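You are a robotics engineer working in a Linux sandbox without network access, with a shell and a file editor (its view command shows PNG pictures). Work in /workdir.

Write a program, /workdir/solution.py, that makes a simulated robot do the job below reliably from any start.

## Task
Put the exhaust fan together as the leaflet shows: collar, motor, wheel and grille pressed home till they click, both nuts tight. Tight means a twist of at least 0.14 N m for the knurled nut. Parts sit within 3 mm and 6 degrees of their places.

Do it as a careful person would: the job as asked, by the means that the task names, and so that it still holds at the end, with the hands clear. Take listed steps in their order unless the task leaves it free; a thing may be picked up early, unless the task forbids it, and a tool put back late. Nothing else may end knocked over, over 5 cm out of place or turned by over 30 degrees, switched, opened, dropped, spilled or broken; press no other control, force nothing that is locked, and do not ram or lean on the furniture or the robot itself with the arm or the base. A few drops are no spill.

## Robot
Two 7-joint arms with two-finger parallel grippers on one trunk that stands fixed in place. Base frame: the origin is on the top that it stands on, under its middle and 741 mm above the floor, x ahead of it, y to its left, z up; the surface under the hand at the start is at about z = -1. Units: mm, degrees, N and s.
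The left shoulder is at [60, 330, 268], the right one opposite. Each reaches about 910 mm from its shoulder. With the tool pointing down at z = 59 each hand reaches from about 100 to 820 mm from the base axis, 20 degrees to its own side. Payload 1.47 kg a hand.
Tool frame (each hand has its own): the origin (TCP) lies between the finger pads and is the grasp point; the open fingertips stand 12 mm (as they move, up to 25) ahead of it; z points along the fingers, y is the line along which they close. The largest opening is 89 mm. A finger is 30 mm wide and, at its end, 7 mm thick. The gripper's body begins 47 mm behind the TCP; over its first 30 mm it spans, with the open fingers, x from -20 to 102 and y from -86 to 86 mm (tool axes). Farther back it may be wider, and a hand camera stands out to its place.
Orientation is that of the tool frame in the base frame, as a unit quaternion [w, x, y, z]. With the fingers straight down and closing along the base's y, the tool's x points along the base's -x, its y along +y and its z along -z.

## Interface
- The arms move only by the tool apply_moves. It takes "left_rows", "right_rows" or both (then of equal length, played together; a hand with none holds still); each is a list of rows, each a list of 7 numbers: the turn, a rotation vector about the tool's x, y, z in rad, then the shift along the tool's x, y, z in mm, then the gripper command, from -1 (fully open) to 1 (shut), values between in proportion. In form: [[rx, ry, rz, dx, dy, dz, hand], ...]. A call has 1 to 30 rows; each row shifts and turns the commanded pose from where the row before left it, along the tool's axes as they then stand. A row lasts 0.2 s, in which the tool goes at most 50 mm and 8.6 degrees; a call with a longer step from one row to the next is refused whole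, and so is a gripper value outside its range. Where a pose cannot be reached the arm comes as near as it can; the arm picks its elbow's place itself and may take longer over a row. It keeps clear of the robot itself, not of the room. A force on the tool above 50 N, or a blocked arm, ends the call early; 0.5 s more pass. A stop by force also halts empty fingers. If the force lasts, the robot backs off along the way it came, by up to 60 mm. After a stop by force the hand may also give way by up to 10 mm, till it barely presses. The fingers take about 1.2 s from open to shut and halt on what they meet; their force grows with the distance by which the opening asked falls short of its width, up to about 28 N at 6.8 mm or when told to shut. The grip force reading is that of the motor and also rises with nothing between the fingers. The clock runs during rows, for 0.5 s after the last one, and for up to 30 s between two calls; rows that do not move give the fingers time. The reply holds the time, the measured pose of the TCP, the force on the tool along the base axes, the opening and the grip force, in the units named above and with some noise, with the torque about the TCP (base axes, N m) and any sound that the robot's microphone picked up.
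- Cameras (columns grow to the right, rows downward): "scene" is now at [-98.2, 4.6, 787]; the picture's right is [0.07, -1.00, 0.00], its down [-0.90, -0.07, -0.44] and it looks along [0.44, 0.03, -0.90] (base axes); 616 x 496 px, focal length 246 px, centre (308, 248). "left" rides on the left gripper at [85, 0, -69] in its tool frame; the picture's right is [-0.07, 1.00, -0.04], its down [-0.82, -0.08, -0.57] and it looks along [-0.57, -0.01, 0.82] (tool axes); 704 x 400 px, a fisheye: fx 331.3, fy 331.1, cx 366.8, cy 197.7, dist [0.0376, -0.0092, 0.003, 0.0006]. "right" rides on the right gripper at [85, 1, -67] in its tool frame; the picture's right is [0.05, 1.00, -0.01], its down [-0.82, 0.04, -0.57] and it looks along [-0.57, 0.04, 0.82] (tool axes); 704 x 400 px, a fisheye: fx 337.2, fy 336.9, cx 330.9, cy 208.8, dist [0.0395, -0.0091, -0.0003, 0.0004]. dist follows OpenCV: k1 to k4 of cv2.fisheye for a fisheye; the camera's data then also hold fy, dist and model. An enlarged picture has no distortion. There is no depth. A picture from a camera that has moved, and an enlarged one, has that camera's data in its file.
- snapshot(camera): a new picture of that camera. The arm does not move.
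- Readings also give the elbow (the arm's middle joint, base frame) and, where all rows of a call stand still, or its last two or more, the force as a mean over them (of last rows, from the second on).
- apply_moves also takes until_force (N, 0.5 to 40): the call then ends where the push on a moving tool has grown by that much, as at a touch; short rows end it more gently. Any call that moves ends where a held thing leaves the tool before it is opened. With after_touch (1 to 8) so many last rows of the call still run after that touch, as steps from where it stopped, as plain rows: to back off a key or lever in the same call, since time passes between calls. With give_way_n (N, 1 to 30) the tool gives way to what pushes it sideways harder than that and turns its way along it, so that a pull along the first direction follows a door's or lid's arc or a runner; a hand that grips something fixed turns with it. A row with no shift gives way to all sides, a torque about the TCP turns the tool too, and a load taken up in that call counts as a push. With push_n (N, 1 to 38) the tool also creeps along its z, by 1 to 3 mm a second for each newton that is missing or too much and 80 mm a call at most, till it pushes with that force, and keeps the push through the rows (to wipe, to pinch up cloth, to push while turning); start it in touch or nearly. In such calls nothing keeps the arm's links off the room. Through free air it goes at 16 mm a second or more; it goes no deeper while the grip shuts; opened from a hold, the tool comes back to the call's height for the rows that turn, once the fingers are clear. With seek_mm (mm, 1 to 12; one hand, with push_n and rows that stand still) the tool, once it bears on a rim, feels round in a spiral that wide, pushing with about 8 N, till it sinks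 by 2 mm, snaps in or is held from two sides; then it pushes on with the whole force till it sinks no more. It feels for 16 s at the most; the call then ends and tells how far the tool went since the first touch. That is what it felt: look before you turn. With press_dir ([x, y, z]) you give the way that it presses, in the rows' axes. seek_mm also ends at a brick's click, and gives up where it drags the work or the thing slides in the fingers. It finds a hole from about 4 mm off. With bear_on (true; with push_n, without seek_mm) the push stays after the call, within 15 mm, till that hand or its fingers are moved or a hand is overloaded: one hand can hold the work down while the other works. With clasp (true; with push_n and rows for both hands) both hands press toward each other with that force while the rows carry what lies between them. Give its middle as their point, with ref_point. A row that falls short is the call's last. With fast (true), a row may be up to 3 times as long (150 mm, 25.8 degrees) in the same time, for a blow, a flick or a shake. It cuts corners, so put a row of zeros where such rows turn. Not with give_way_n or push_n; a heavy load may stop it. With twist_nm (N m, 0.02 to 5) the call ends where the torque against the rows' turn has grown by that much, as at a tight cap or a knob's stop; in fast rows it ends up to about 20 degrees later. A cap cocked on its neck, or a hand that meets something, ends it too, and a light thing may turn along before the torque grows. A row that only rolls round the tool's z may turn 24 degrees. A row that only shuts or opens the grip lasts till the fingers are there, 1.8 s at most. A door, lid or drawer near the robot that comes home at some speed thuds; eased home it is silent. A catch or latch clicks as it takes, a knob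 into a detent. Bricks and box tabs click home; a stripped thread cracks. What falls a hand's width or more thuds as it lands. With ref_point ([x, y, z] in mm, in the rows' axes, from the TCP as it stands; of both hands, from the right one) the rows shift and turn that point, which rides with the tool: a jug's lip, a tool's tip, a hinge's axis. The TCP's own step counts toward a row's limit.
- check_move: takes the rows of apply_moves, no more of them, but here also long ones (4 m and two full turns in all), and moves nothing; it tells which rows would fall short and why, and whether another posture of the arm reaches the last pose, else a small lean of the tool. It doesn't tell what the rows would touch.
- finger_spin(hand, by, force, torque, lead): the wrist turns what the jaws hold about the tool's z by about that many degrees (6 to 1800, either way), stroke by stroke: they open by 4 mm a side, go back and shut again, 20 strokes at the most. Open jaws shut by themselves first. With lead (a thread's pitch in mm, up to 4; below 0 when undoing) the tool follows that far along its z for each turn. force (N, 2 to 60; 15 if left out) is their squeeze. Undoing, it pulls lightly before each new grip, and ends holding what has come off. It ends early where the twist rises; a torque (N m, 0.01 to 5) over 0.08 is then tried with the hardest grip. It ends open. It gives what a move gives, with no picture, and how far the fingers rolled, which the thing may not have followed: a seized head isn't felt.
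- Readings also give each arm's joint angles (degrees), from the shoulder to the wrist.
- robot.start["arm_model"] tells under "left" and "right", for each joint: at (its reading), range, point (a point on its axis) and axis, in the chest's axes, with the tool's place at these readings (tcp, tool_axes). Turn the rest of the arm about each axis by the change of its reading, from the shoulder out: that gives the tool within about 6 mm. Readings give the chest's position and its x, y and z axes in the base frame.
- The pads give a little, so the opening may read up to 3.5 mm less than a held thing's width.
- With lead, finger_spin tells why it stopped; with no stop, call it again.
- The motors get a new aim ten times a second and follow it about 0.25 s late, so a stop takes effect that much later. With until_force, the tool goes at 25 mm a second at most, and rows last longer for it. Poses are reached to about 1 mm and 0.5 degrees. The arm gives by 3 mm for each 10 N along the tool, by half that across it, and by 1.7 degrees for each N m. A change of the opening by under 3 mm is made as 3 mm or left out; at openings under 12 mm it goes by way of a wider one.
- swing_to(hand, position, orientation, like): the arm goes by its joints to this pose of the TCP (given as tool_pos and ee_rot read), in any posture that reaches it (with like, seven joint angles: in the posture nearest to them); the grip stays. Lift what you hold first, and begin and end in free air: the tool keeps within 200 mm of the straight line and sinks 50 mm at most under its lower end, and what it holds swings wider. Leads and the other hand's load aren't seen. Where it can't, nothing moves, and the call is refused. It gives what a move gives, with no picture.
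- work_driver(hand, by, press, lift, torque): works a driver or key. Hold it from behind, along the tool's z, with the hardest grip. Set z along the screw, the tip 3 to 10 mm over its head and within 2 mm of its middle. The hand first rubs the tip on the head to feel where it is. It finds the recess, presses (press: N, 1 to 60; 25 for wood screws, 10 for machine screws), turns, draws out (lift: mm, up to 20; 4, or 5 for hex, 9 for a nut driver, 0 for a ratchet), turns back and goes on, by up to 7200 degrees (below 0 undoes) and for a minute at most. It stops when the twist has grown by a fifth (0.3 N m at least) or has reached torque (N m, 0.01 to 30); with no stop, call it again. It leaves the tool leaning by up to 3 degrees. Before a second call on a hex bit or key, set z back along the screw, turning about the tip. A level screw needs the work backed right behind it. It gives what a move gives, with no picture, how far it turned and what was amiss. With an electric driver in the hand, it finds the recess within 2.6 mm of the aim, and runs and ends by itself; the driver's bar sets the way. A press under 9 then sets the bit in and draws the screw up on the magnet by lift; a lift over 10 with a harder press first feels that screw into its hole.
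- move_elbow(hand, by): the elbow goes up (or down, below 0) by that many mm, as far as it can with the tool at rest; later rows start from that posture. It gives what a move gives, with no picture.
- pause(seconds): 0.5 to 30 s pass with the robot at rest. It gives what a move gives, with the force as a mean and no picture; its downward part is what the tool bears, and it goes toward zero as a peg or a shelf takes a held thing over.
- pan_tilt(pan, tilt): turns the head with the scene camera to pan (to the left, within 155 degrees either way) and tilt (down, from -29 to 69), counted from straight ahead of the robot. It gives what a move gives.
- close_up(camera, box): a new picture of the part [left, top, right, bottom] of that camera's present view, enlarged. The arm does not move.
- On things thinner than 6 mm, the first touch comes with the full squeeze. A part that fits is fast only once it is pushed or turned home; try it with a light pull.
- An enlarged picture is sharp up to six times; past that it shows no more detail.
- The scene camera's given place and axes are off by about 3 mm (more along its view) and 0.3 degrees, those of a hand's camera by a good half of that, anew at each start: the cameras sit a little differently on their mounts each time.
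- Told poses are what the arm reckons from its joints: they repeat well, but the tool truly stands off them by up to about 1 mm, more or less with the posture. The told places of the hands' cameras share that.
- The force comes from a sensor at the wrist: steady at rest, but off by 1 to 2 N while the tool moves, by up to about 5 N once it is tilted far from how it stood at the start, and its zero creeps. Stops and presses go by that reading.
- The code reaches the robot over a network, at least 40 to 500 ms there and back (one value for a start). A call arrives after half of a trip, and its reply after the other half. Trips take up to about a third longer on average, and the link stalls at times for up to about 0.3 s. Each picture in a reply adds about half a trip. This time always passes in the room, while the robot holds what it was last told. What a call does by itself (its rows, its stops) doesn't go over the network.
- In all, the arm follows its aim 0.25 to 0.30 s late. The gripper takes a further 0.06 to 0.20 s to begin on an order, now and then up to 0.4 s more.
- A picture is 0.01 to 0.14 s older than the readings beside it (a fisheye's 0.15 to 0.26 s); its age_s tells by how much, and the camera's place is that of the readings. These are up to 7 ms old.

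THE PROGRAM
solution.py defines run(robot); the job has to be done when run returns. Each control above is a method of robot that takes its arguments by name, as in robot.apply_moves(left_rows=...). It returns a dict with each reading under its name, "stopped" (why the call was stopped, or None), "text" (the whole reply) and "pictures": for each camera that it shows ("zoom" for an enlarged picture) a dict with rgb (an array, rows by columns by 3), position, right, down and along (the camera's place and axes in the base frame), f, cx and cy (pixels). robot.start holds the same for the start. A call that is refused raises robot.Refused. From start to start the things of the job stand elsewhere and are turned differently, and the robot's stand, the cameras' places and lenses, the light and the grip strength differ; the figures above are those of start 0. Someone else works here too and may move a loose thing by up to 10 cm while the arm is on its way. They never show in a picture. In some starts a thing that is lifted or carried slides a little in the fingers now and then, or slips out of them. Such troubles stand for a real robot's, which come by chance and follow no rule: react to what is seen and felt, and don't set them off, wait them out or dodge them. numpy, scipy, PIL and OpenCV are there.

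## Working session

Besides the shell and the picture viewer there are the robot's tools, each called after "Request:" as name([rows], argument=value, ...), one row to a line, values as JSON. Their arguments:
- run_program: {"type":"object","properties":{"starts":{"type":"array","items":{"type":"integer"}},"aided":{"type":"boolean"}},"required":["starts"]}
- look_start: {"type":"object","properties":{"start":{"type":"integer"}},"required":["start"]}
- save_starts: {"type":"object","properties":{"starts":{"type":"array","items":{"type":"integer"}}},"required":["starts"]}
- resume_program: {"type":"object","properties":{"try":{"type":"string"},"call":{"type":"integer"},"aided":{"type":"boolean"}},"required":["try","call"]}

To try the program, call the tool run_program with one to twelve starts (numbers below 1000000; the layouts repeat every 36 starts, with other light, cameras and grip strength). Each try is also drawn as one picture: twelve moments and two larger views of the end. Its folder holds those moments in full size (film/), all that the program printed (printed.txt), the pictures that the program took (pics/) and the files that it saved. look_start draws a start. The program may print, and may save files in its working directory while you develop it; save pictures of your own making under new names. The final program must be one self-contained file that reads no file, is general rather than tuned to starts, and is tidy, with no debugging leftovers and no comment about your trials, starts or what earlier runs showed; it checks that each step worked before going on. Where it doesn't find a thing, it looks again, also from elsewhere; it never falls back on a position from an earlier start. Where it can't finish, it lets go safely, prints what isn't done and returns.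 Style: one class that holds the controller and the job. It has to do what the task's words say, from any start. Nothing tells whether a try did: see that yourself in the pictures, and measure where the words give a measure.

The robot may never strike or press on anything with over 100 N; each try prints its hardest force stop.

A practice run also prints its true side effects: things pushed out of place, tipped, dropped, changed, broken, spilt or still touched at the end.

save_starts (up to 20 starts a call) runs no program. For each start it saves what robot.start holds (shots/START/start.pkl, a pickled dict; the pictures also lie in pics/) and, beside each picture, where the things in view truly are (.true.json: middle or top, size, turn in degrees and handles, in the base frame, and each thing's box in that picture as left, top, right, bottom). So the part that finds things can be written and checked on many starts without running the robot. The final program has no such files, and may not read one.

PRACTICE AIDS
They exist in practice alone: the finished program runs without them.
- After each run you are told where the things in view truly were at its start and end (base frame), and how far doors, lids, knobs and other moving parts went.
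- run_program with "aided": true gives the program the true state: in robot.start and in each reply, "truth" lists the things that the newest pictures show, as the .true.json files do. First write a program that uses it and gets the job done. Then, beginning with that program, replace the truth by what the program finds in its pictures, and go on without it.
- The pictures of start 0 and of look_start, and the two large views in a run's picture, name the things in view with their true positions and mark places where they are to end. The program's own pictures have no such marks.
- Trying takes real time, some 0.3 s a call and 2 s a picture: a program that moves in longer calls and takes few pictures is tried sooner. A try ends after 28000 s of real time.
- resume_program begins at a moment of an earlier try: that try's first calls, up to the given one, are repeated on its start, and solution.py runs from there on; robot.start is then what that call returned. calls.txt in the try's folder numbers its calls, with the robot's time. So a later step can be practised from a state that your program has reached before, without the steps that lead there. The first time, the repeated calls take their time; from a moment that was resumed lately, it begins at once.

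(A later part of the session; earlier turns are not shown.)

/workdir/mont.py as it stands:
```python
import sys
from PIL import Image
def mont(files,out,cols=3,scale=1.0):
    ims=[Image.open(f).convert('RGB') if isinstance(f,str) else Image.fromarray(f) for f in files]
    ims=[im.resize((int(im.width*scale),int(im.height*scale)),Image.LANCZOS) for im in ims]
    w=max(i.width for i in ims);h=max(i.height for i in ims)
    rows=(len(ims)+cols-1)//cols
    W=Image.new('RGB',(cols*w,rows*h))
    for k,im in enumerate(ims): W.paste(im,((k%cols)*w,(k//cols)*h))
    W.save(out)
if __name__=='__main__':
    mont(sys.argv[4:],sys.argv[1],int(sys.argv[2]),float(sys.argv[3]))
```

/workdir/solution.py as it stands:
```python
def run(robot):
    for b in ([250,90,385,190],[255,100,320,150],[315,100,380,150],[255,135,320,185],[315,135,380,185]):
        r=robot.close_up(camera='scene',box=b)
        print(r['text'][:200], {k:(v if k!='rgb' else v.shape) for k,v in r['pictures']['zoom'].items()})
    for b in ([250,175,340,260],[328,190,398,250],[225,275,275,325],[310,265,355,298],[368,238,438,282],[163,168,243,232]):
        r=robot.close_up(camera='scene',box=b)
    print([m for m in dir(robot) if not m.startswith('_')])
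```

View /workdir/v/a.png

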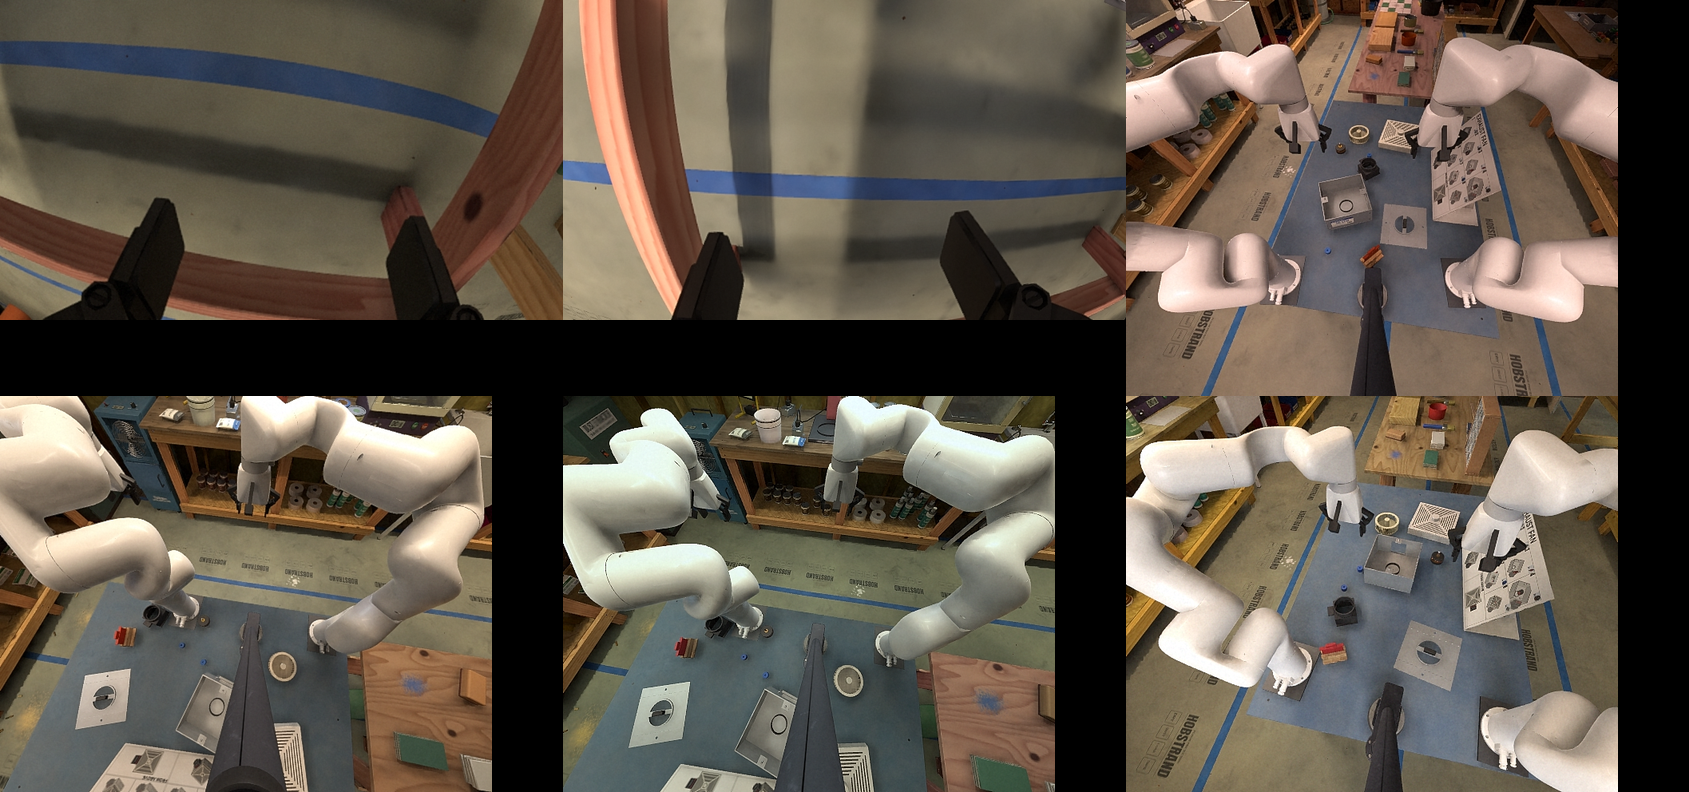

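```bash
cd /workdir
mkdir -p dev; cat > dev/base0.py <<'E'
import time, pickle
import numpy as np, cv2
from scipy.spatial.transform import Rotation as Rot
np.set_printoptions(precision=2,suppress=True,linewidth=200)
def pose(p=(0,0,0),R=None):
    T=np.eye(4); T[:3,3]=p
    if R is not None: T[:3,:3]=R
    return T
def rot(ax,deg): return Rot.from_euler(ax,deg,degrees=True).as_matrix()
def down(yaw,pitch=0): return rot('z',yaw)@rot('x',180)@rot('y',pitch)
class B:
    def __init__(s,robot):
        s.r=robot; s.st=robot.start; s.g={h:(-1 if s.st[h+'_gripper_width']>85 else 1) for h in ('left','right')}; s.n=0
    def T(s,h):
        q=s.st[h+'_ee_rot']; return pose(s.st[h+'_tool_pos'],Rot.from_quat([q[1],q[2],q[3],q[0]]).as_matrix())
    def rows(s,h,T,step=40,ang=8,T0=None):
        T0=s.T(h) if T0 is None else T0
        rv=Rot.from_matrix(T0[:3,:3].T@T[:3,:3]).as_rotvec(); d=T[:3,3]-T0[:3,3]
        n=int(max(1,np.ceil(np.linalg.norm(d)/step),np.ceil(np.degrees(np.linalg.norm(rv))/ang)))
        out=[];R=T0[:3,:3]
        for i in range(n):
            out.append([*(rv/n),*(R.T@d/n),s.g[h]]); R=R@Rot.from_rotvec(rv/n).as_matrix()
        return [[float(x) for x in r] for r in out]
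    def call(s,name,**k):
        r=getattr(s.r,name)(**k)
        if 'left_tool_pos' in r: s.st=r
        return r
    def move(s,h,T,step=40,ang=8,**k):
        rows=s.rows(h,T,step,ang)
        for i in range(0,len(rows),30):
            r=s.call('apply_moves',**{h+'_rows':rows[i:i+30]},**k)
            if r['stopped']: break
        s.rep(h,T); return r
    def rep(s,h,T=None):
        r=s.st; M=s.T(h)
        e='' if T is None else f"err {M[:3,3]-T[:3,3]} {np.degrees(Rot.from_matrix(T[:3,:3].T@M[:3,:3]).as_rotvec())}"
        extra=[l for l in r['text'].split('\n') if not l.startswith(('left_','right_','chest','head','clock'))]
        print(r['clock'],h,M[:3,3],e,'F',r[h+'_contact_force'],'w',r[h+'_gripper_width'],r[h+'_finger_force'],'q',np.round(r[h+'_joint angles']),r['stopped'],extra)
    def swing(s,h,T,like=None):
        q=Rot.from_matrix(T[:3,:3]).as_quat()
        k={} if like is None else {'like':[float(x) for x in like]}
        try:
            r=s.call('swing_to',hand=h,position=[float(x) for x in T[:3,3]],orientation=[float(x) for x in (q[3],q[0],q[1],q[2])],**k)
        except s.r.Refused as e:
            print('REFUSED',e); return None
        s.rep(h,T); return r
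    def grip(s,h,w):
        s.g[h]=float(np.clip(1-2*w/89,-1,1))
        r=s.call('apply_moves',**{h+'_rows':[[0,0,0,0,0,0,s.g[h]]]}); s.rep(h); return r
def project(c,P):
    d=np.atleast_2d(P)-c['position']; x=d@c['right']; y=d@c['down']; z=d@c['along']
    if c.get('model')=='fisheye':
        r=np.hypot(x,y)+1e-9; t=np.arctan2(r,z); k=c['dist']; td=t*(1+k[0]*t**2+k[1]*t**4+k[2]*t**6+k[3]*t**8)
        return np.stack([c['cx']+c['f']*td*x/r,c['cy']+c['fy']*td*y/r],1)
    return np.stack([c['cx']+c['f']*x/z,c['cy']+c.get('fy',c['f'])*y/z],1)
E
cat dev/base0.py > solution.py; cat >> solution.py <<'E'
def run(robot):
    b=B(robot)
    print(robot.start.keys()); print(robot.start['truth'])
    t=time.time()
    r=b.move('left',pose([400,150,250],down(180)))
    print(time.time()-t, r.keys(), r['pictures'].keys()); print(r['text'])
    r=b.move('left',pose([350,200,280],down(130)))
    r=b.move('left',pose([350,200,280],down(130)))
    r=b.move('left',pose([450,100,250],down(60)),step=50)
    r=b.move('left',pose([450,100,250],down(60)))
    t=time.time()
    r=robot.check_move(left_rows=[[0,0,0,0,0,100,-1],[0,0,0,900,0,0,-1]]); print(time.time()-t,r)
    r=robot.check_move(left_rows=[[0,0,0,0,0,100,-1],[0,0,3,0,0,0,-1],[0,0,3,0,0,0,-1]]); print(r)
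    r=robot.check_move(left_rows=[[0,0,0,0,0,300,-1]]); print(r)
    t=time.time()
    r=b.swing('left',pose([380,100,250],down(-35)),like=[35,-20,0,120,0,80,0]); print(time.time()-t, r and r['text'])
    t=time.time();r=robot.snapshot(camera='left'); print(time.time()-t,r.keys(),r['text'],{k:v for k,v in r['pictures']['left'].items() if k!='rgb'})
    for box in ([0,0,704,400],[176,100,528,300],[0,0,200,200],[500,250,700,400],[300,100,400,300]):
        t=time.time();r=robot.close_up(camera='left',box=box); print(time.time()-t,box,r['text'],{k:(v if k!='rgb' else v.shape) for k,v in r['pictures']['zoom'].items()})
    r=b.swing('left',pose([374,87,20],down(-35)),like=[35,-20,0,120,0,80,0]) if False else None
    t=time.time();r=robot.pan_tilt(pan=0,tilt=69); print(time.time()-t,r['text'],r['pictures'].keys())
    for w in (60,30,10,0,89): b.grip('left',w)
E
```

```text
(no output)
```

Request:
run_program(starts=[0], aided=true)

```text
start 0: the program ran to its end; ended at 26 s after 21 calls; force stops 0; side effects: none; picture: runs/005_start0/film.png
truly, at the start (base frame, mm): fan housing middle [374.0, 87.0, 52.0], turned -124.0 degrees; damper flap middle [246.0, -347.0, 51.0], turned -80.0 degrees; inlet plate middle [421.0, -155.0, 10.0], turned -79.0 degrees; duct collar middle [82.0, 196.0, 33.0], turned -52.0 degrees; fan motor middle [159.0, -36.0, 27.0], turned 144.0 degrees; blower wheel middle [249.0, -250.0, 22.0], turned -179.0 degrees; knurled nut middle [177.0, -92.0, 7.0], turned -119.0 degrees; knurled nut middle [398.0, -411.0, 7.0], turned 68.0 degrees; fan grille middle [454.0, 447.0, 27.0], turned -93.0 degrees; slotted block middle [246.0, -348.0, 17.0], turned -80.0 degrees; leaflet middle [673.0, 35.0, 132.0], turned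 -86.0 degrees
truly, at the end (base frame, mm): fan housing middle [374.0, 87.0, 52.0], turned -124.0 degrees; damper flap middle [246.0, -347.0, 51.0], turned -80.0 degrees; inlet plate middle [421.0, -155.0, 10.0], turned -79.0 degrees; duct collar middle [82.0, 196.0, 33.0], turned -52.0 degrees; fan motor middle [159.0, -36.0, 27.0], turned 144.0 degrees; blower wheel middle [249.0, -250.0, 22.0], turned -179.0 degrees; knurled nut middle [177.0, -92.0, 7.0], turned -119.0 degrees; knurled nut middle [398.0, -411.0, 7.0], turned 68.0 degrees; fan grille middle [454.0, 447.0, 27.0], turned -93.0 degrees; leaflet middle [673.0, 35.0, 132.0], turned -86.0 degrees; slotted block middle [246.0, -348.0, 17.0], turned -80.0 degrees
on': array([450. ,  50.3, 320. ]), 'right': array([-0.63, -0.78,  0.04]), 'down': array([-0.63,  0.53,  0.57]), 'along': array([-0.46,  0.33, -0.82]), 'f': 326.5, 'cx': 700.1, 'cy': 700.1, 'age_s': 0.178, 'rgb': (704, 704, 3)}
1.0212860107421875 [500, 250, 700, 400] 1.07 times; it has an f, cx and cy of its own {'position': array([450. ,  50.3, 320. ]), 'right': array([-0.63, -0.78,  0.04]), 'down': array([-0.63,  0.53,  0.57]), 'along': array([-0.46,  0.33, -0.82]), 'f': 356.0, 'cx': -59.6, 'cy': -59.6, 'age_s': 0.183, 'rgb': (704, 704, 3)}
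0.9944674968719482 [300, 100, 400, 300] 3.38 times; it has an f, cx and cy of its own {'position': array([449.9,  50.3, 320. ]), 'right': array([-0.63, -0.78,  0.04]), 'down': array([-0.63,  0.53,  0.57]), 'along': array([-0.46,  0.33, -0.82]), 'f': 1119.1, 'cx': 411.3, 'cy': 343.4, 'age_s': 0.177, 'rgb': (704, 704, 3)}
0.7379641532897949 clock: 18.0
left_tool_pos: [380.3, 99.8, 249.5]
left_ee_rot: [0.0, 0.953, -0.302, 0.0]
left_contact_force: [0.0, 0.0, 0.0]
left_ft_torque: [0.0, -0.01, 0.0]
left_gripper_width: 88.9
left_finger_force: 0.0
left_joint angles: [24.6, -15.4, 10.1, 129.1, 2.9, 66.1, -1.9]
left_elbow: [31.0, 332.9, 564.2]
right_tool_pos: [549.7, -329.7, 216.3]
right_ee_rot: [0.001, 0.0, 1.0, 0.0]
right_contact_force: [0.2, -0.2, -0.2]
right_ft_torque: [0.02, 0.03, 0.0]
right_gripper_width: 88.9
right_finger_force: 0.1
right_joint angles: [104.9, -40.2, -87.9, 110.9, -41.8, 75.4, -149.7]
right_elbow: [158.8, -498.1, 492.9]
chest position: [-0.1, 0.0, 267.9]
chest axes: [[1.0, 0.0, 0.0], [0.0, 1.0, 0.0], [0.0, 0.0, 1.0]]
head pan, tilt: [0.0, 68.8] dict_keys([])
19.6 left [380.3  99.8 249.5]  F [-0.1, 0.0, 0.1] w 59.8 0.0 q [ 25. -15.  10. 129.   3.  66.  -2.] None ["left joints allow a turn about the tool's z of: [180.0, -220.0]"]
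21.2 left [380.3  99.8 249.4]  F [-0.2, 0.1, 0.1] w 30.1 0.0 q [ 25. -15.  10. 129.   3.  66.  -2.] None ["left joints allow a turn about the tool's z of: [180.0, -220.0]"]
22.6 left [380.3  99.8 249.4]  F [0.0, 0.0, 0.0] w 10.1 0.0 q [ 25. -15.  10. 129.   3.  66.  -2.] None ["left joints allow a turn about the tool's z of: [180.0, -220.0]"]
23.9 left [380.3  99.8 249.4]  F [-0.2, 0.0, 0.1] w 0.0 22.1 q [ 25. -15.  10. 129.   3.  66.  -2.] None ["left joints allow a turn about the tool's z of: [180.0, -220.0]"]
26.1 left [380.4  99.9 250.1]  F [0.0, 0.1, 0.0] w 88.9 0.1 q [ 25. -16.  10. 129.   3.  66.  -2.] None ["left joints allow a turn about the tool's z of: [180.0, -220.0]"]
```

```bash
cd /workdir; grep -v -E '^(right_|left_|chest|head)' runs/005_start0/printed.txt | cut -c1-700 | head -40; ls runs/005_start0/pics; cat runs/005_start0/calls.txt | head -12;  python3 mont.py v/a.png 3 0.8 $(ls runs/005_start0/pics/*.png | tail -6)
```

```text
dict_keys(['stopped', 'text', 'clock', 'left_tool_pos', 'left_ee_rot', 'left_contact_force', 'left_ft_torque', 'left_gripper_width', 'left_finger_force', 'left_joint angles', 'left_elbow', 'right_tool_pos', 'right_ee_rot', 'right_contact_force', 'right_ft_torque', 'right_gripper_width', 'right_finger_force', 'right_joint angles', 'right_elbow', 'chest position', 'chest axes', 'head pan, tilt', 'truth', 'pictures', 'arm_model'])
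[{'name': 'fan housing', 'centre': [374.0, 87.0, 52.0], 'size': [198.0, 190.0, 107.0], 'yaw': -124.0, 'tilt': 0, 'foot_top_z': [-1.0, 106.0]}, {'name': 'damper flap', 'centre': [246.0, -347.0, 51.0], 'size': [10.0, 76.0, 88.0], 'yaw': -80.0, 'tilt': 1, 'foot_top_z': [7.0, 95.0]}, {'name': 'inlet plate', 'centre': [421.0, -155.0, 10.0], 'size': [190.0, 190.0, 23.0], 'yaw': -79.0, 'tilt': 0, 'foot_top_z': [-1.0, 22.0]}, {'name': 'duct collar', 'centre': [82.0, 196.0, 33.0], 'size': [68.0, 90.0, 100.0], 'yaw': -52.0, 'tilt': 90, 'foot_top_z': [-1.0, 67.0]}, {'name': 'fan motor', 'centre': [159.0, -36.0, 27.0], 'size': [53.0, 53.0, 56.0], 'yaw': 144.0, 'tilt': 0, 'foot_top_z': [-1.0, 55.0]}, {'n
1.5 left [400.4 151.  250.1] err [0.4 1.  0.1] [ 0.    0.23 -0.11] F [0.2, -0.3, -0.3] w 88.9 0.0 q [  59.  -19.  -28.  130.  -10.   67. -144.] None ["left joints allow a turn about the tool's z of: [80.0, -330.0]"]
0.8858826160430908 dict_keys(['stopped', 'text', 'clock', 'left_tool_pos', 'left_ee_rot', 'left_contact_force', 'left_ft_torque', 'left_gripper_width', 'left_finger_force', 'left_joint angles', 'left_elbow', 'right_tool_pos', 'right_ee_rot', 'right_contact_force', 'right_ft_torque', 'right_gripper_width', 'right_finger_force', 'right_joint angles', 'right_elbow', "left joints allow a turn about the tool's z of", 'chest position', 'chest axes', 'head pan, tilt', 'truth', 'pictures']) dict_keys([])
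clock: 1.5
left joints allow a turn about the tool's z of: [80.0, -330.0]
3.7 left [349.8 199.3 279.2] err [-0.2 -0.7 -0.8] [-0.1  -0.21  0.16] F [0.0, -0.1, -0.5] w 88.9 0.1 q [  83.  -48.  -43.  136.  -30.   84. -175.] None ["left joints allow a turn about the tool's z of: [50.0, -360.0]"]
4.7 left [349.5 199.8 280.8] err [-0.5 -0.2  0.8] [-0.31  0.15  0.16] F [0.2, -0.2, 0.0] w 88.9 0.2 q [  85.  -48.  -43.  135.  -31.   85. -174.] None ["left joints allow a turn about the tool's z of: [50.0, -360.0]"]
7.5 left [407.1 144.3 263.6] err [-42.9  44.3  13.6] [ -0.16   0.04 -30.4 ] F [-0.2, -0.3, -0.2] w 88.9 0.1 q [ 168. -113.  -28.  118.  -85.  154. -175.] None ['left hand out of reach, approached as far as the arm can: row 6 (row 6: joint 7 at its end (1 is at the shoulder); short by 14.0 mm and 7.0 degrees)', "left joints allow a turn about the tool's z of: [0.0, -360.0]"]
9.4 left [406.7 143.2 263.6] err [-43.3  43.2  13.6] [ -0.16   0.04 -30.4 ] F [0.1, -0.2, -0.2] w 88.9 0.1 q [ 168. -112.  -28.  117.  -85.  154. -175.] None ['left hand out of reach, approached as far as the arm can: row 1 (row 1: joint 7 at its end (1 is at the shoulder); short by 16.0 mm and 8.0 degrees)', "left joints allow a turn about the tool's z of: [0.0, -360.0]"]
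0.2779221534729004 {'stopped': None, 'text': "left hand would fall short: row 1, 2 (row 1: the arm would meet the robot's body; short by 97.0 mm and 0.0 degrees; no clear posture reaches the last pose from here)", 'left hand would fall short': "row 1, 2 (row 1: the arm would meet the robot's body; short by 97.0 mm and 0.0 degrees; no clear posture reaches the last pose from here)", 'truth': [{'name': 'fan housing', 'centre': [374.0, 87.0, 52.0], 'size': [198.0, 190.0, 107.0], 'yaw': -124.0, 'tilt': 0, 'foot_top_z': [-1.0, 106.0]}, {'name': 'damper flap', 'centre': [246.0, -347.0, 51.0], 'size': [10.0, 76.0, 88.0], 'yaw': -80.0, 'tilt': 1, 'foot_top_z': [7.0, 95.0]}, {'name': 'inlet plate', '
{'stopped': None, 'text': "left hand would fall short: row 1, 2, 3 (row 1: the arm would meet the robot's body; short by 97.0 mm and 0.0 degrees; another posture of the arm reaches the last pose)", 'left hand would fall short': "row 1, 2, 3 (row 1: the arm would meet the robot's body; short by 97.0 mm and 0.0 degrees; another posture of the arm reaches the last pose)", 'truth': [{'name': 'fan housing', 'centre': [374.0, 87.0, 52.0], 'size': [198.0, 190.0, 107.0], 'yaw': -124.0, 'tilt': 0, 'foot_top_z': [-1.0, 106.0]}, {'name': 'damper flap', 'centre': [246.0, -347.0, 51.0], 'size': [10.0, 76.0, 88.0], 'yaw': -80.0, 'tilt': 1, 'foot_top_z': [7.0, 95.0]}, {'name': 'inlet plate', 'centre': [421
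{'stopped': None, 'text': "left hand would fall short: row 1 (row 1: the arm would meet the robot's body; short by 297.0 mm and 0.0 degrees; another posture of the arm reaches the last pose)", 'left hand would fall short': "row 1 (row 1: the arm would meet the robot's body; short by 297.0 mm and 0.0 degrees; another posture of the arm reaches the last pose)", 'truth': [{'name': 'fan housing', 'centre': [374.0, 87.0, 52.0], 'size': [198.0, 190.0, 107.0], 'yaw': -124.0, 'tilt': 0, 'foot_top_z': [-1.0, 106.0]}, {'name': 'damper flap', 'centre': [246.0, -347.0, 51.0], 'size': [10.0, 76.0, 88.0], 'yaw': -80.0, 'tilt': 1, 'foot_top_z': [7.0, 95.0]}, {'name': 'inlet plate', 'centre': [421.0, -155.0
14.4 left [380.4 100.  249.1] err [ 0.4  0.  -0.9] [-0.14 -0.07  0.02] F [-0.1, 0.0, 0.0] w 88.9 0.0 q [ 25. -15.  10. 129.   3.  66.  -2.] None []
2.613740921020508 clock: 14.4
1.3572056293487549 dict_keys(['stopped', 'text', 'taken', 'truth', 'pictures']) taken {'position': array([450.2,  50.4, 319.8]), 'right': array([-0.63, -0.78,  0.04]), 'down': array([-0.63,  0.53,  0.57]), 'along': array([-0.46,  0.33, -0.82]), 'f': 331.3, 'cx': 366.8, 'cy': 197.7, 'fy': 331.1, 'dist': array([ 0.04, -0.01,  0.  ,  0.  ]), 'model': 'fisheye', 'age_s': 0.202}
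1.1172740459442139 [0, 0, 704, 400] 0.50 times; it has an f, cx and cy of its own {'position': array([450. ,  50.3, 319.9]), 'right': array([-0.63, -0.78,  0.04]), 'down': array([-0.63,  0.53,  0.57]), 'along': array([-0.46,  0.33, -0.82]), 'f': 164.1, 'cx': 351.9, 'cy': 351.9, 'age_s': 0.173, 'rgb': (704, 704, 3)}
1.0832865238189697 [176, 100, 528, 300] 1.77 times; it has an f, cx and cy of its own {'position': array([449.9,  50.3, 320. ]), 'right': array([-0.63, -0.78,  0.04]), 'down': array([-0.63,  0.53,  0.57]), 'along': array([-0.46,  0.33, -0.82]), 'f': 585.1, 'cx': 387.3, 'cy': 346.9, 'age_s': 0.187, 'rgb': (704, 704, 3)}
0.9661514759063721 [0, 0, 200, 200] 0.99 times; it has an f, cx and cy of its own {'position': array([450. ,  50.3, 320. ]), 'right': array([-0.63, -0.78,  0.04]), 'down': array([-0.63,  0.53,  0.57]), 'along': array([-0.46,  0.33, -0.82]), 'f': 326.5, 'cx': 700.1, 'cy': 700.1, 'age_s': 0.178, 'rgb': (704, 704, 3)}
1.0212860107421875 [500, 250, 700, 400] 1.07 times; it has an f, cx and cy of its own {'position': array([450. ,  50.3, 320. ]), 'right': array([-0.63, -0.78,  0.04]), 'down': array([-0.63,  0.53,  0.57]), 'along': array([-0.46,  0.33, -0.82]), 'f': 356.0, 'cx': -59.6, 'cy': -59.6, 'age_s': 0.183, 'rgb': (704, 704, 3)}
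0.9944674968719482 [300, 100, 400, 300] 3.38 times; it has an f, cx and cy of its own {'position': array([449.9,  50.3, 320. ]), 'right': array([-0.63, -0.78,  0.04]), 'down': array([-0.63,  0.53,  0.57]), 'along': array([-0.46,  0.33, -0.82]), 'f': 1119.1, 'cx': 411.3, 'cy': 343.4, 'age_s': 0.177, 'rgb': (704, 704, 3)}
0.7379641532897949 clock: 18.0
19.6 left [380.3  99.8 249.5]  F [-0.1, 0.0, 0.1] w 59.8 0.0 q [ 25. -15.  10. 129.   3.  66.  -2.] None ["left joints allow a turn about the tool's z of: [180.0, -220.0]"]
21.2 left [380.3  99.8 249.4]  F [-0.2, 0.1, 0.1] w 30.1 0.0 q [ 25. -15.  10. 129.   3.  66.  -2.] None ["left joints allow a turn about the tool's z of: [180.0, -220.0]"]
22.6 left [380.3  99.8 249.4]  F [0.0, 0.0, 0.0] w 10.1 0.0 q [ 25. -15.  10. 129.   3.  66.  -2.] None ["left joints allow a turn about the tool's z of: [180.0, -220.0]"]
23.9 left [380.3  99.8 249.4]  F [-0.2, 0.0, 0.1] w 0.0 22.1 q [ 25. -15.  10. 129.   3.  66.  -2.] None ["left joints allow a turn about the tool's z of: [180.0, -220.0]"]
26.1 left [380.4  99.9 250.1]  F [0.0, 0.1, 0.0] w 88.9 0.1 q [ 25. -16.  10. 129.   3.  66.  -2.] None ["left joints allow a turn about the tool's z of: [180.0, -220.0]"]
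000_left.json
000_left.png
000_right.json
000_right.png
000_scene.json
000_scene.png
012_left.json
012_left.png
013_zoom.json
013_zoom.png
014_zoom.json
014_zoom.png
015_zoom.json
015_zoom.png
016_zoom.json
016_zoom.png
017_zoom.json
017_zoom.png
1 1.5 s apply_moves
2 3.7 s apply_moves
3 4.7 s apply_moves
4 7.5 s apply_moves
5 9.4 s apply_moves
6 9.6 s check_move
7 9.8 s check_move
8 10.1 s check_move
9 14.4 s swing_to
10 14.7 s snapshot
11 15.1 s close_up
12 15.5 s close_up
```

View /workdir/v/a.png

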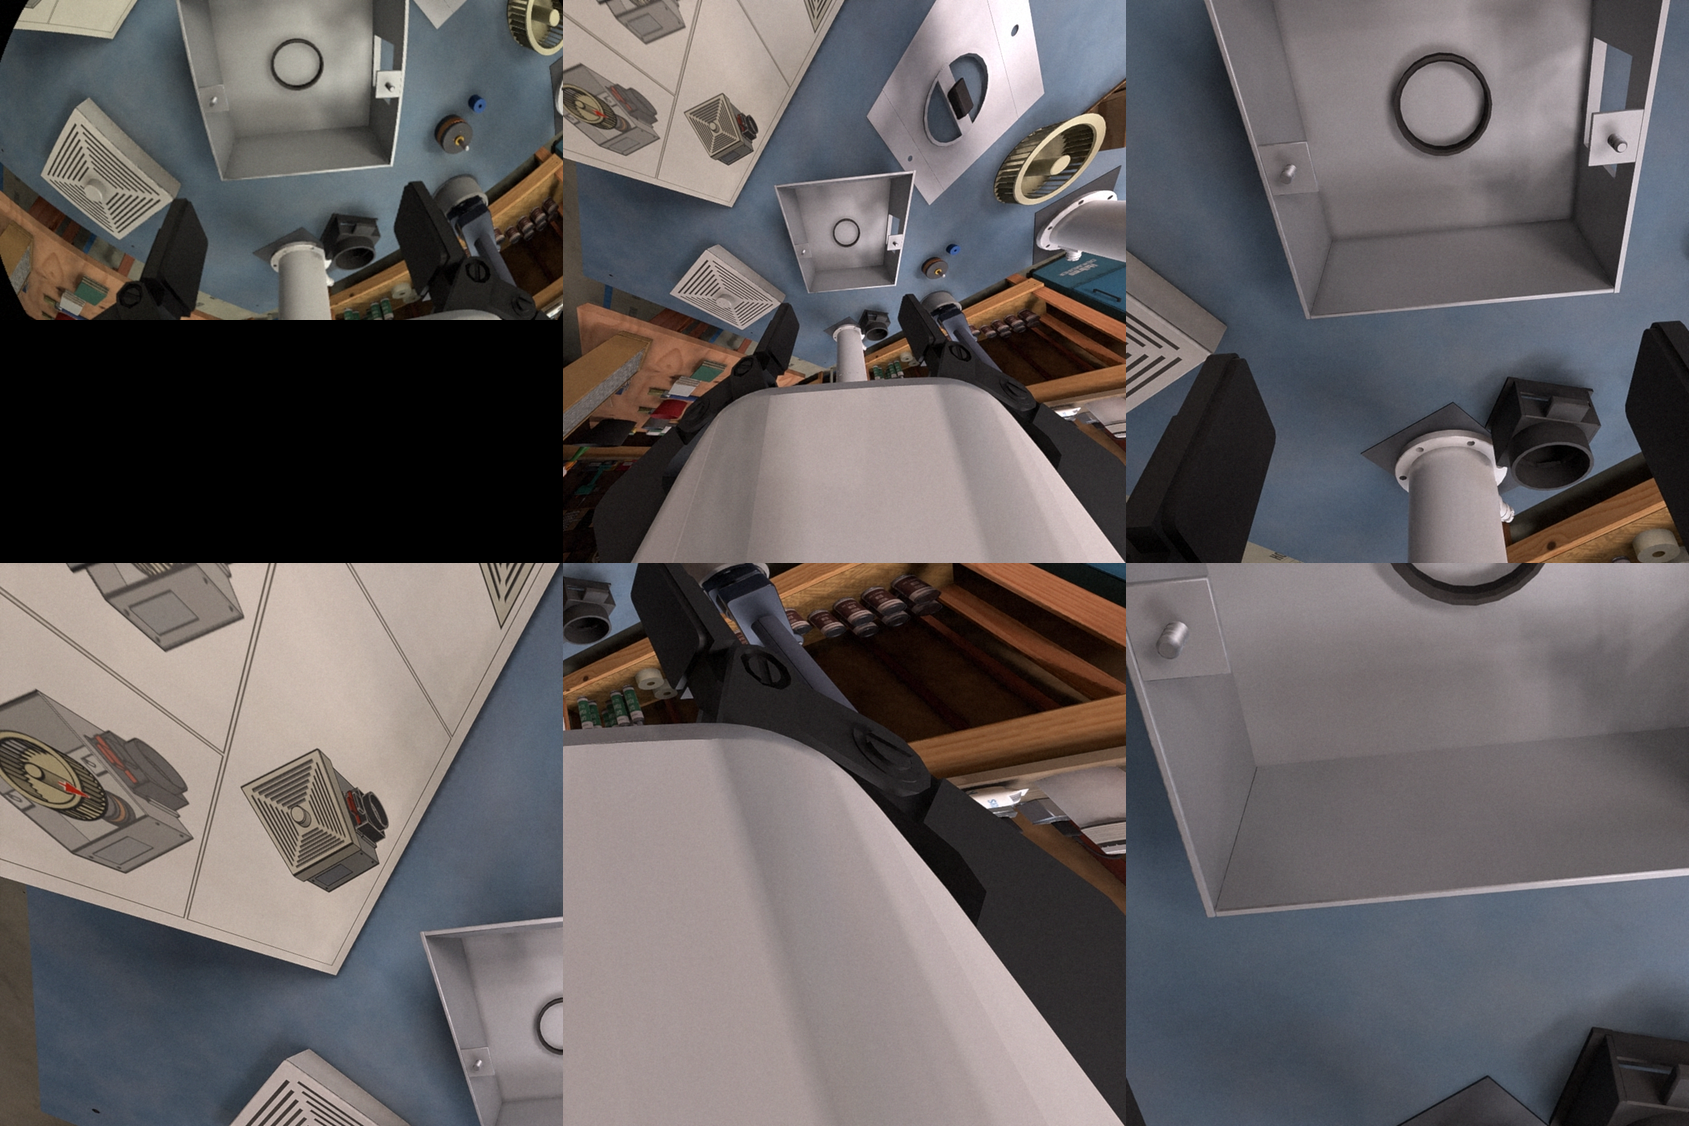

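```bash
cd /workdir
cat >> dev/base0.py <<'E'
def Rz(a): c,s=np.cos(a),np.sin(a); return np.array([[c,-s,0],[s,c,0],[0,0,1]])
def Ry(a): c,s=np.cos(a),np.sin(a); return np.array([[c,0,s],[0,1,0],[-s,0,c]])
SH={'left':np.array([60,330,268.]),'right':np.array([60,-330,268.])}
def fk(h,q):
    sg=-1 if h=='left' else 1
    q=np.radians(q);R=np.eye(3);p=SH[h].copy();P=[];A=[]
    off={2:(52.5,0,293),3:(-77.5,0,342.5),5:(-76,0,97),6:(0,0,150)}
    for i in range(7):
        P.append(p.copy())
        if i%2==0: A.append(sg*R[:,2]);R=R@Rz(sg*q[i])
        else: A.append(R[:,1]);R=R@Ry(q[i])
        if i in off: p=p+R@np.array(off[i])
    return pose(p,R@Rz(np.pi)),np.array(P),np.array(A)
def ik(h,T):
    sg=-1 if h=='left' else 1
    d=T[:3,3]-247*T[:3,2]-SH[h]; az=np.degrees(np.arctan2(d[1],d[0]))
    y=T[:3,1]; yaw=np.degrees(np.arctan2(y[1],y[0]))+90
    q=np.array([sg*az,-10,0,120,0,70,sg*((az-yaw+180)%360-180)],float)
    w=np.array([1,1,.2,1,1,1,1])
    for it in range(100):
        M,P,A=fk(h,q)
        e=np.r_[(T[:3,3]-M[:3,3])/300,Rot.from_matrix(T[:3,:3]@M[:3,:3].T).as_rotvec()]
        if np.abs(e).max()<1e-4: return q
        J=np.r_[np.cross(A,M[:3,3]-P).T/300,A.T]*w
        dq=w*(J.T@np.linalg.solve(J@J.T+1e-3*np.eye(6),e)); dq*=min(1,.3/np.abs(dq).max())
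        q=np.clip(q+np.degrees(dq),[-172,-100,-172,25,-172,-90,-172],[172,100,172,178,172,175,172])
    return None
def view(b,h,tgt,az,el,dist,rad,extra=()):
    tgt=np.array(tgt,float)
    c=tgt+dist*np.array([np.cos(np.radians(az))*np.cos(np.radians(el)),np.sin(np.radians(az))*np.cos(np.radians(el)),np.sin(np.radians(el))])
    pitch=-max(0,50-el) if el<70 else el-70
    R=down(az,pitch); T=pose(c-R@np.array([85,0,-69]),R)
    q=ik(h,T)
    if q is None: print('noik',az,el); return
    M=b.T(h)
    if M[2,3]<200: M[2,3]=200; b.move(h,M)
    U=T.copy(); U[2,3]=max(U[2,3],200)
    if b.swing(h,U,ik(h,U) if ik(h,U) is not None else q) is None: return
    b.move(h,T); b.call('pause',seconds=.5)
    for t,r in [(tgt,rad),*extra]: zoom(b,h,t,r)
def zoom(b,h,t,r):
    c0=b.cams[h]; M=b.T(h)@np.linalg.inv(b.T0[h]); c=dict(c0)
    c['position']=M[:3,:3]@c0['position']+M[:3,3]
    for k in ('right','down','along'): c[k]=M[:3,:3]@c0[k]
    t=np.array(t,float)
    uv=project(c,[t+r*c['right'],t-r*c['right'],t+r*c['down']*.7,t-r*c['down']*.7])
    box=np.clip(np.r_[uv.min(0),uv.max(0)],0,[704,400,704,400])
    try:
        p=b.r.close_up(camera=h,box=[int(x) for x in box])['pictures']['zoom']; print('zoom',box.astype(int),p['f'],p['cx'],p['cy']); return p
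    except b.r.Refused as e: print('REF',e)
def setup(robot):
    b=B(robot); b.cams={h:robot.start['pictures'][h] for h in SH}; b.T0={h:b.T(h) for h in SH}
    b.tr={t['name']:t for t in robot.start['truth']}
    return b
E
cat dev/base0.py > solution.py; cat >> solution.py <<'E'
def run(robot):
    b=setup(robot); tr=b.tr
    for h in SH: print(fk(h,robot.start[h+'_joint angles'])[0]-b.T(h))
    b.swing('left',pose([250,600,300],down(55)),ik('left',pose([250,600,300],down(55))))
    c=tr['duct collar']
    for az,el in ((0,30),(0,55),(90,30),(180,35),(-45,80)):
        view(b,'right',c['centre'],c['yaw']+az,el,230,65)
    c=tr['damper flap']
    for az,el in ((180,30),(90,30),(135,75)):
        view(b,'right',c['centre'],c['yaw']+az,el,230,65)
    c=tr['fan housing']; H=pose(c['centre'],rot('z',c['yaw'])); f=lambda *p:(H@np.r_[p,1])[:3]
    view(b,'right',f(95,0,0),c['yaw'],40,230,110,[(f(95,0,-10),60)])
    view(b,'right',f(95,0,10),c['yaw'],85,200,60,[(f(95,45,10),15),(f(95,-45,10),15)])
    view(b,'right',f(95,0,10),c['yaw']+75,55,200,70,[(f(95,-45,10),20),(f(72,0,45),20)])
    view(b,'right',f(0,0,0),c['yaw']+45,70,300,150,[(f(-4,0,-48),40)])
    c=tr['fan motor']
    view(b,'right',c['centre'],-35,35,220,45)
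    c=[t for t in robot.start['truth'] if t['name']=='knurled nut'][1]
    view(b,'right',c['centre'],0,40,220,20)
    c=tr['inlet plate']
    view(b,'right',c['centre'],c['yaw'],70,280,130,[(c['centre'],50)])
    view(b,'right',c['centre'],c['yaw']-90,30,260,110,[(c['centre'],50)])
    c=tr['blower wheel']
    view(b,'left',c['centre'],-20,70,220,70)
    view(b,'left',c['centre'],0,30,260,70)
    c=tr['fan grille']
    view(b,'left',c['centre'],c['yaw']+180,70,300,140)
    view(b,'left',c['centre'],c['yaw']+180,25,300,120,[(np.add(c['centre'],[0,0,15]),40)])
E
```

```text
(no output)
```

Request:
run_program(starts=[25], aided=true)

```text
start 25: the program ran to its end; ended at 133 s after 101 calls; force stops 0; side effects: none; picture: runs/006_start25/film.png
truly, at the start (base frame, mm): fan housing middle [281.0, -48.0, 45.0], turned -87.0 degrees; damper flap middle [271.0, -465.0, 44.0], turned -96.0 degrees; inlet plate middle [479.0, -426.0, 3.0], turned -18.0 degrees; duct collar middle [393.0, -235.0, 26.0], turned 51.0 degrees; fan motor middle [94.0, -148.0, 20.0], turned 147.0 degrees; blower wheel middle [197.0, 214.0, 15.0], turned 2.0 degrees; knurled nut middle [477.0, -127.0, 0.0], turned 73.0 degrees; knurled nut middle [147.0, -279.0, 0.0], turned 58.0 degrees; fan grille middle [378.0, 254.0, 20.0], turned -98.0 degrees; slotted block middle [271.0, -466.0, 10.0], turned -96.0 degrees; leaflet middle [659.0, -53.0, 125.0], turned -87.0 degrees
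truly, at the end (base frame, mm): fan housing middle [281.0, -48.0, 45.0], turned -87.0 degrees; damper flap middle [271.0, -465.0, 44.0], turned -96.0 degrees; inlet plate middle [479.0, -426.0, 3.0], turned -18.0 degrees; duct collar middle [393.0, -235.0, 26.0], turned 51.0 degrees; fan motor middle [94.0, -148.0, 20.0], turned 147.0 degrees; blower wheel middle [197.0, 214.0, 15.0], turned 2.0 degrees; knurled nut middle [477.0, -127.0, 0.0], turned 73.0 degrees; knurled nut middle [147.0, -279.0, 0.0], turned 58.0 degrees; fan grille middle [378.0, 254.0, 20.0], turned -98.0 degrees; slotted block middle [271.0, -466.0, 10.0], turned -96.0 degrees; green wall tile middle [353.0, 738.0, 72.0], turned -89.0 degrees; green wall tile middle [353.0, 737.0, 64.0], turned -88.0 degrees; green wall tile middle [353.0, 738.0, 56.0], turned -88.0 degrees; clean filter middle [577.0, 781.0, 192.0], turned -87.0 degrees
 F [-1.2, -0.6, -0.2] w 88.8 0.1 q [-24.   0. -15. 122.  21.  66.  60.] None []
106.6 right [ 440.6 -542.2   97.5] err [-0.79 -0.46  0.27] [-0.03  0.05  0.01] F [-0.8, -0.6, -0.1] w 88.8 0.2 q [-23.  10. -14. 128.  27.  52.  52.] None ["right joints allow a turn about the tool's z of: [120.0, -230.0]"]
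zoom [182 140 468 342] 779.3 388.1 232.3
zoom [256 197 391 291] 1782.5 429.9 91.8
111.6 left [187.5 217.  199.8] err [-0.33 -0.34 -0.2 ] [-0.04 -0.23 -0.08] F [-0.2, -0.2, 0.0] w 88.8 0.0 q [ 41. -69.   1. 168.   1.  82.  21.] None []
112.8 left [188.3 217.8 153. ] err [0.47 0.46 0.27] [ 0.11 -0.02 -0.19] F [-0.3, 0.0, 0.1] w 88.8 0.0 q [ 40. -70.   1. 176.   1.  74.  21.] None ["left joints allow a turn about the tool's z of: [180.0, -140.0]"]
zoom [230  35 463 196] 1011.4 401.1 601.1
115.8 left [188.4 217.7 200.1] err [ 0.1 -0.1  0.1] [ 0.02  0.11 -0.  ] F [0.0, -0.4, 0.1] w 88.8 0.1 q [ 40. -70.   1. 168.   1.  82.  20.] None ["left joints allow a turn about the tool's z of: [170.0, -140.0]"]
117.9 left [319.1 213.6 200.1] err [ 0.41 -0.4   0.1 ] [ 0.09 -0.04 -0.13] F [-0.8, -0.7, 0.2] w 88.8 0.1 q [ 19. -19.   0. 139.   6.  79.  17.] None []
119.4 left [318.3 214.1 108.3] err [-0.39  0.1  -0.93] [ 0.21 -0.17 -0.15] F [-1.1, -0.6, 0.1] w 88.8 0.2 q [ 19. -10.   0. 147.   7.  62.  15.] None ["left joints allow a turn about the tool's z of: [190.0, -160.0]"]
zoom [244 171 442 309] 1243.7 421.6 197.4
122.5 left [317.9 214.4 199.9] err [-0.2  0.4 -0.1] [-0.    0.23 -0.  ] F [-0.9, -0.9, -0.3] w 88.8 0.1 q [ 18. -19.   0. 139.   6.  79.  17.] None ["left joints allow a turn about the tool's z of: [200.0, -170.0]"]
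125.0 left [380.3 271.4 233.1] err [-0.15 -0.03  0.19] [-0.06  0.25 -0.13] F [-0.2, -0.3, -0.1] w 88.8 0.0 q [ 10. -29.   0. 143.  -0.  66.  93.] None []
126.0 left [380.3 271.9 233. ] err [-0.15  0.47  0.09] [-0.1  -0.24  0.03] F [-0.2, -0.1, 0.0] w 88.8 0.0 q [ 10. -29.  -0. 143.   0.  66.  92.] None ["left joints allow a turn about the tool's z of: [340.0, -150.0]"]
zoom [183   3 513 235] 667.1 385.5 524.9
129.7 left [401.  418.3 200.2] err [-0.06  0.22  0.2 ] [-0.24 -0.02  0.19] F [-0.3, 0.2, 0.8] w 88.8 0.0 q [-26. -10.  -1. 133.  21.  73.  46.] None []
131.1 left [400.8 418.  120.2] err [-0.26 -0.08  0.03] [0.33 0.18 0.06] F [-0.2, 0.2, 0.7] w 88.8 0.2 q [-26.  -2.  -1. 139.  23.  60.  41.] None ["left joints allow a turn about the tool's z of: [210.0, -130.0]"]
zoom [203 138 489 341] 821.1 394.6 243.6
zoom [293 224 395 295] 2473.7 475.1 -75.8
```

```bash
cd /workdir; head -8 runs/006_start25/printed.txt; grep -E 'noik|REF' runs/006_start25/printed.txt; ls runs/006_start25/pics/*zoom.png | xargs -n1 basename | tr '\n' ' '; cat >> mont.py <<'E'
E
python3 - <<'E'
import glob,numpy as np
from PIL import Image
from mont import mont
fs=sorted(glob.glob('runs/006_start25/pics/*zoom.png'))
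g=lambda f:((np.array(Image.open(f).convert('RGB'))/255.)**0.6*255).astype(np.uint8)
mont([g(f) for f in fs[:8]],'v/a.png',4,0.7)
mont(fs[8:17],'v/b.png',3,0.8)
E
```

```text
[[-0.    0.    0.   -0.08]
 [ 0.   -0.   -0.   -0.53]
 [-0.   -0.    0.    0.08]
 [ 0.    0.    0.    0.  ]]
[[ 0.   -0.   -0.   -0.19]
 [-0.   -0.    0.   -0.15]
 [ 0.    0.    0.   -0.44]
 [ 0.    0.    0.    0.  ]]
noik -35 35
006_zoom.png 012_zoom.png 018_zoom.png 024_zoom.png 030_zoom.png 036_zoom.png 042_zoom.png 048_zoom.png 054_zoom.png 055_zoom.png 061_zoom.png 062_zoom.png 063_zoom.png 069_zoom.png 070_zoom.png 071_zoom.png 077_zoom.png 078_zoom.png 083_zoom.png 089_zoom.png 090_zoom.png 096_zoom.png 097_zoom.png 102_zoom.png 108_zoom.png 114_zoom.png 119_zoom.png 120_zoom.png 
```

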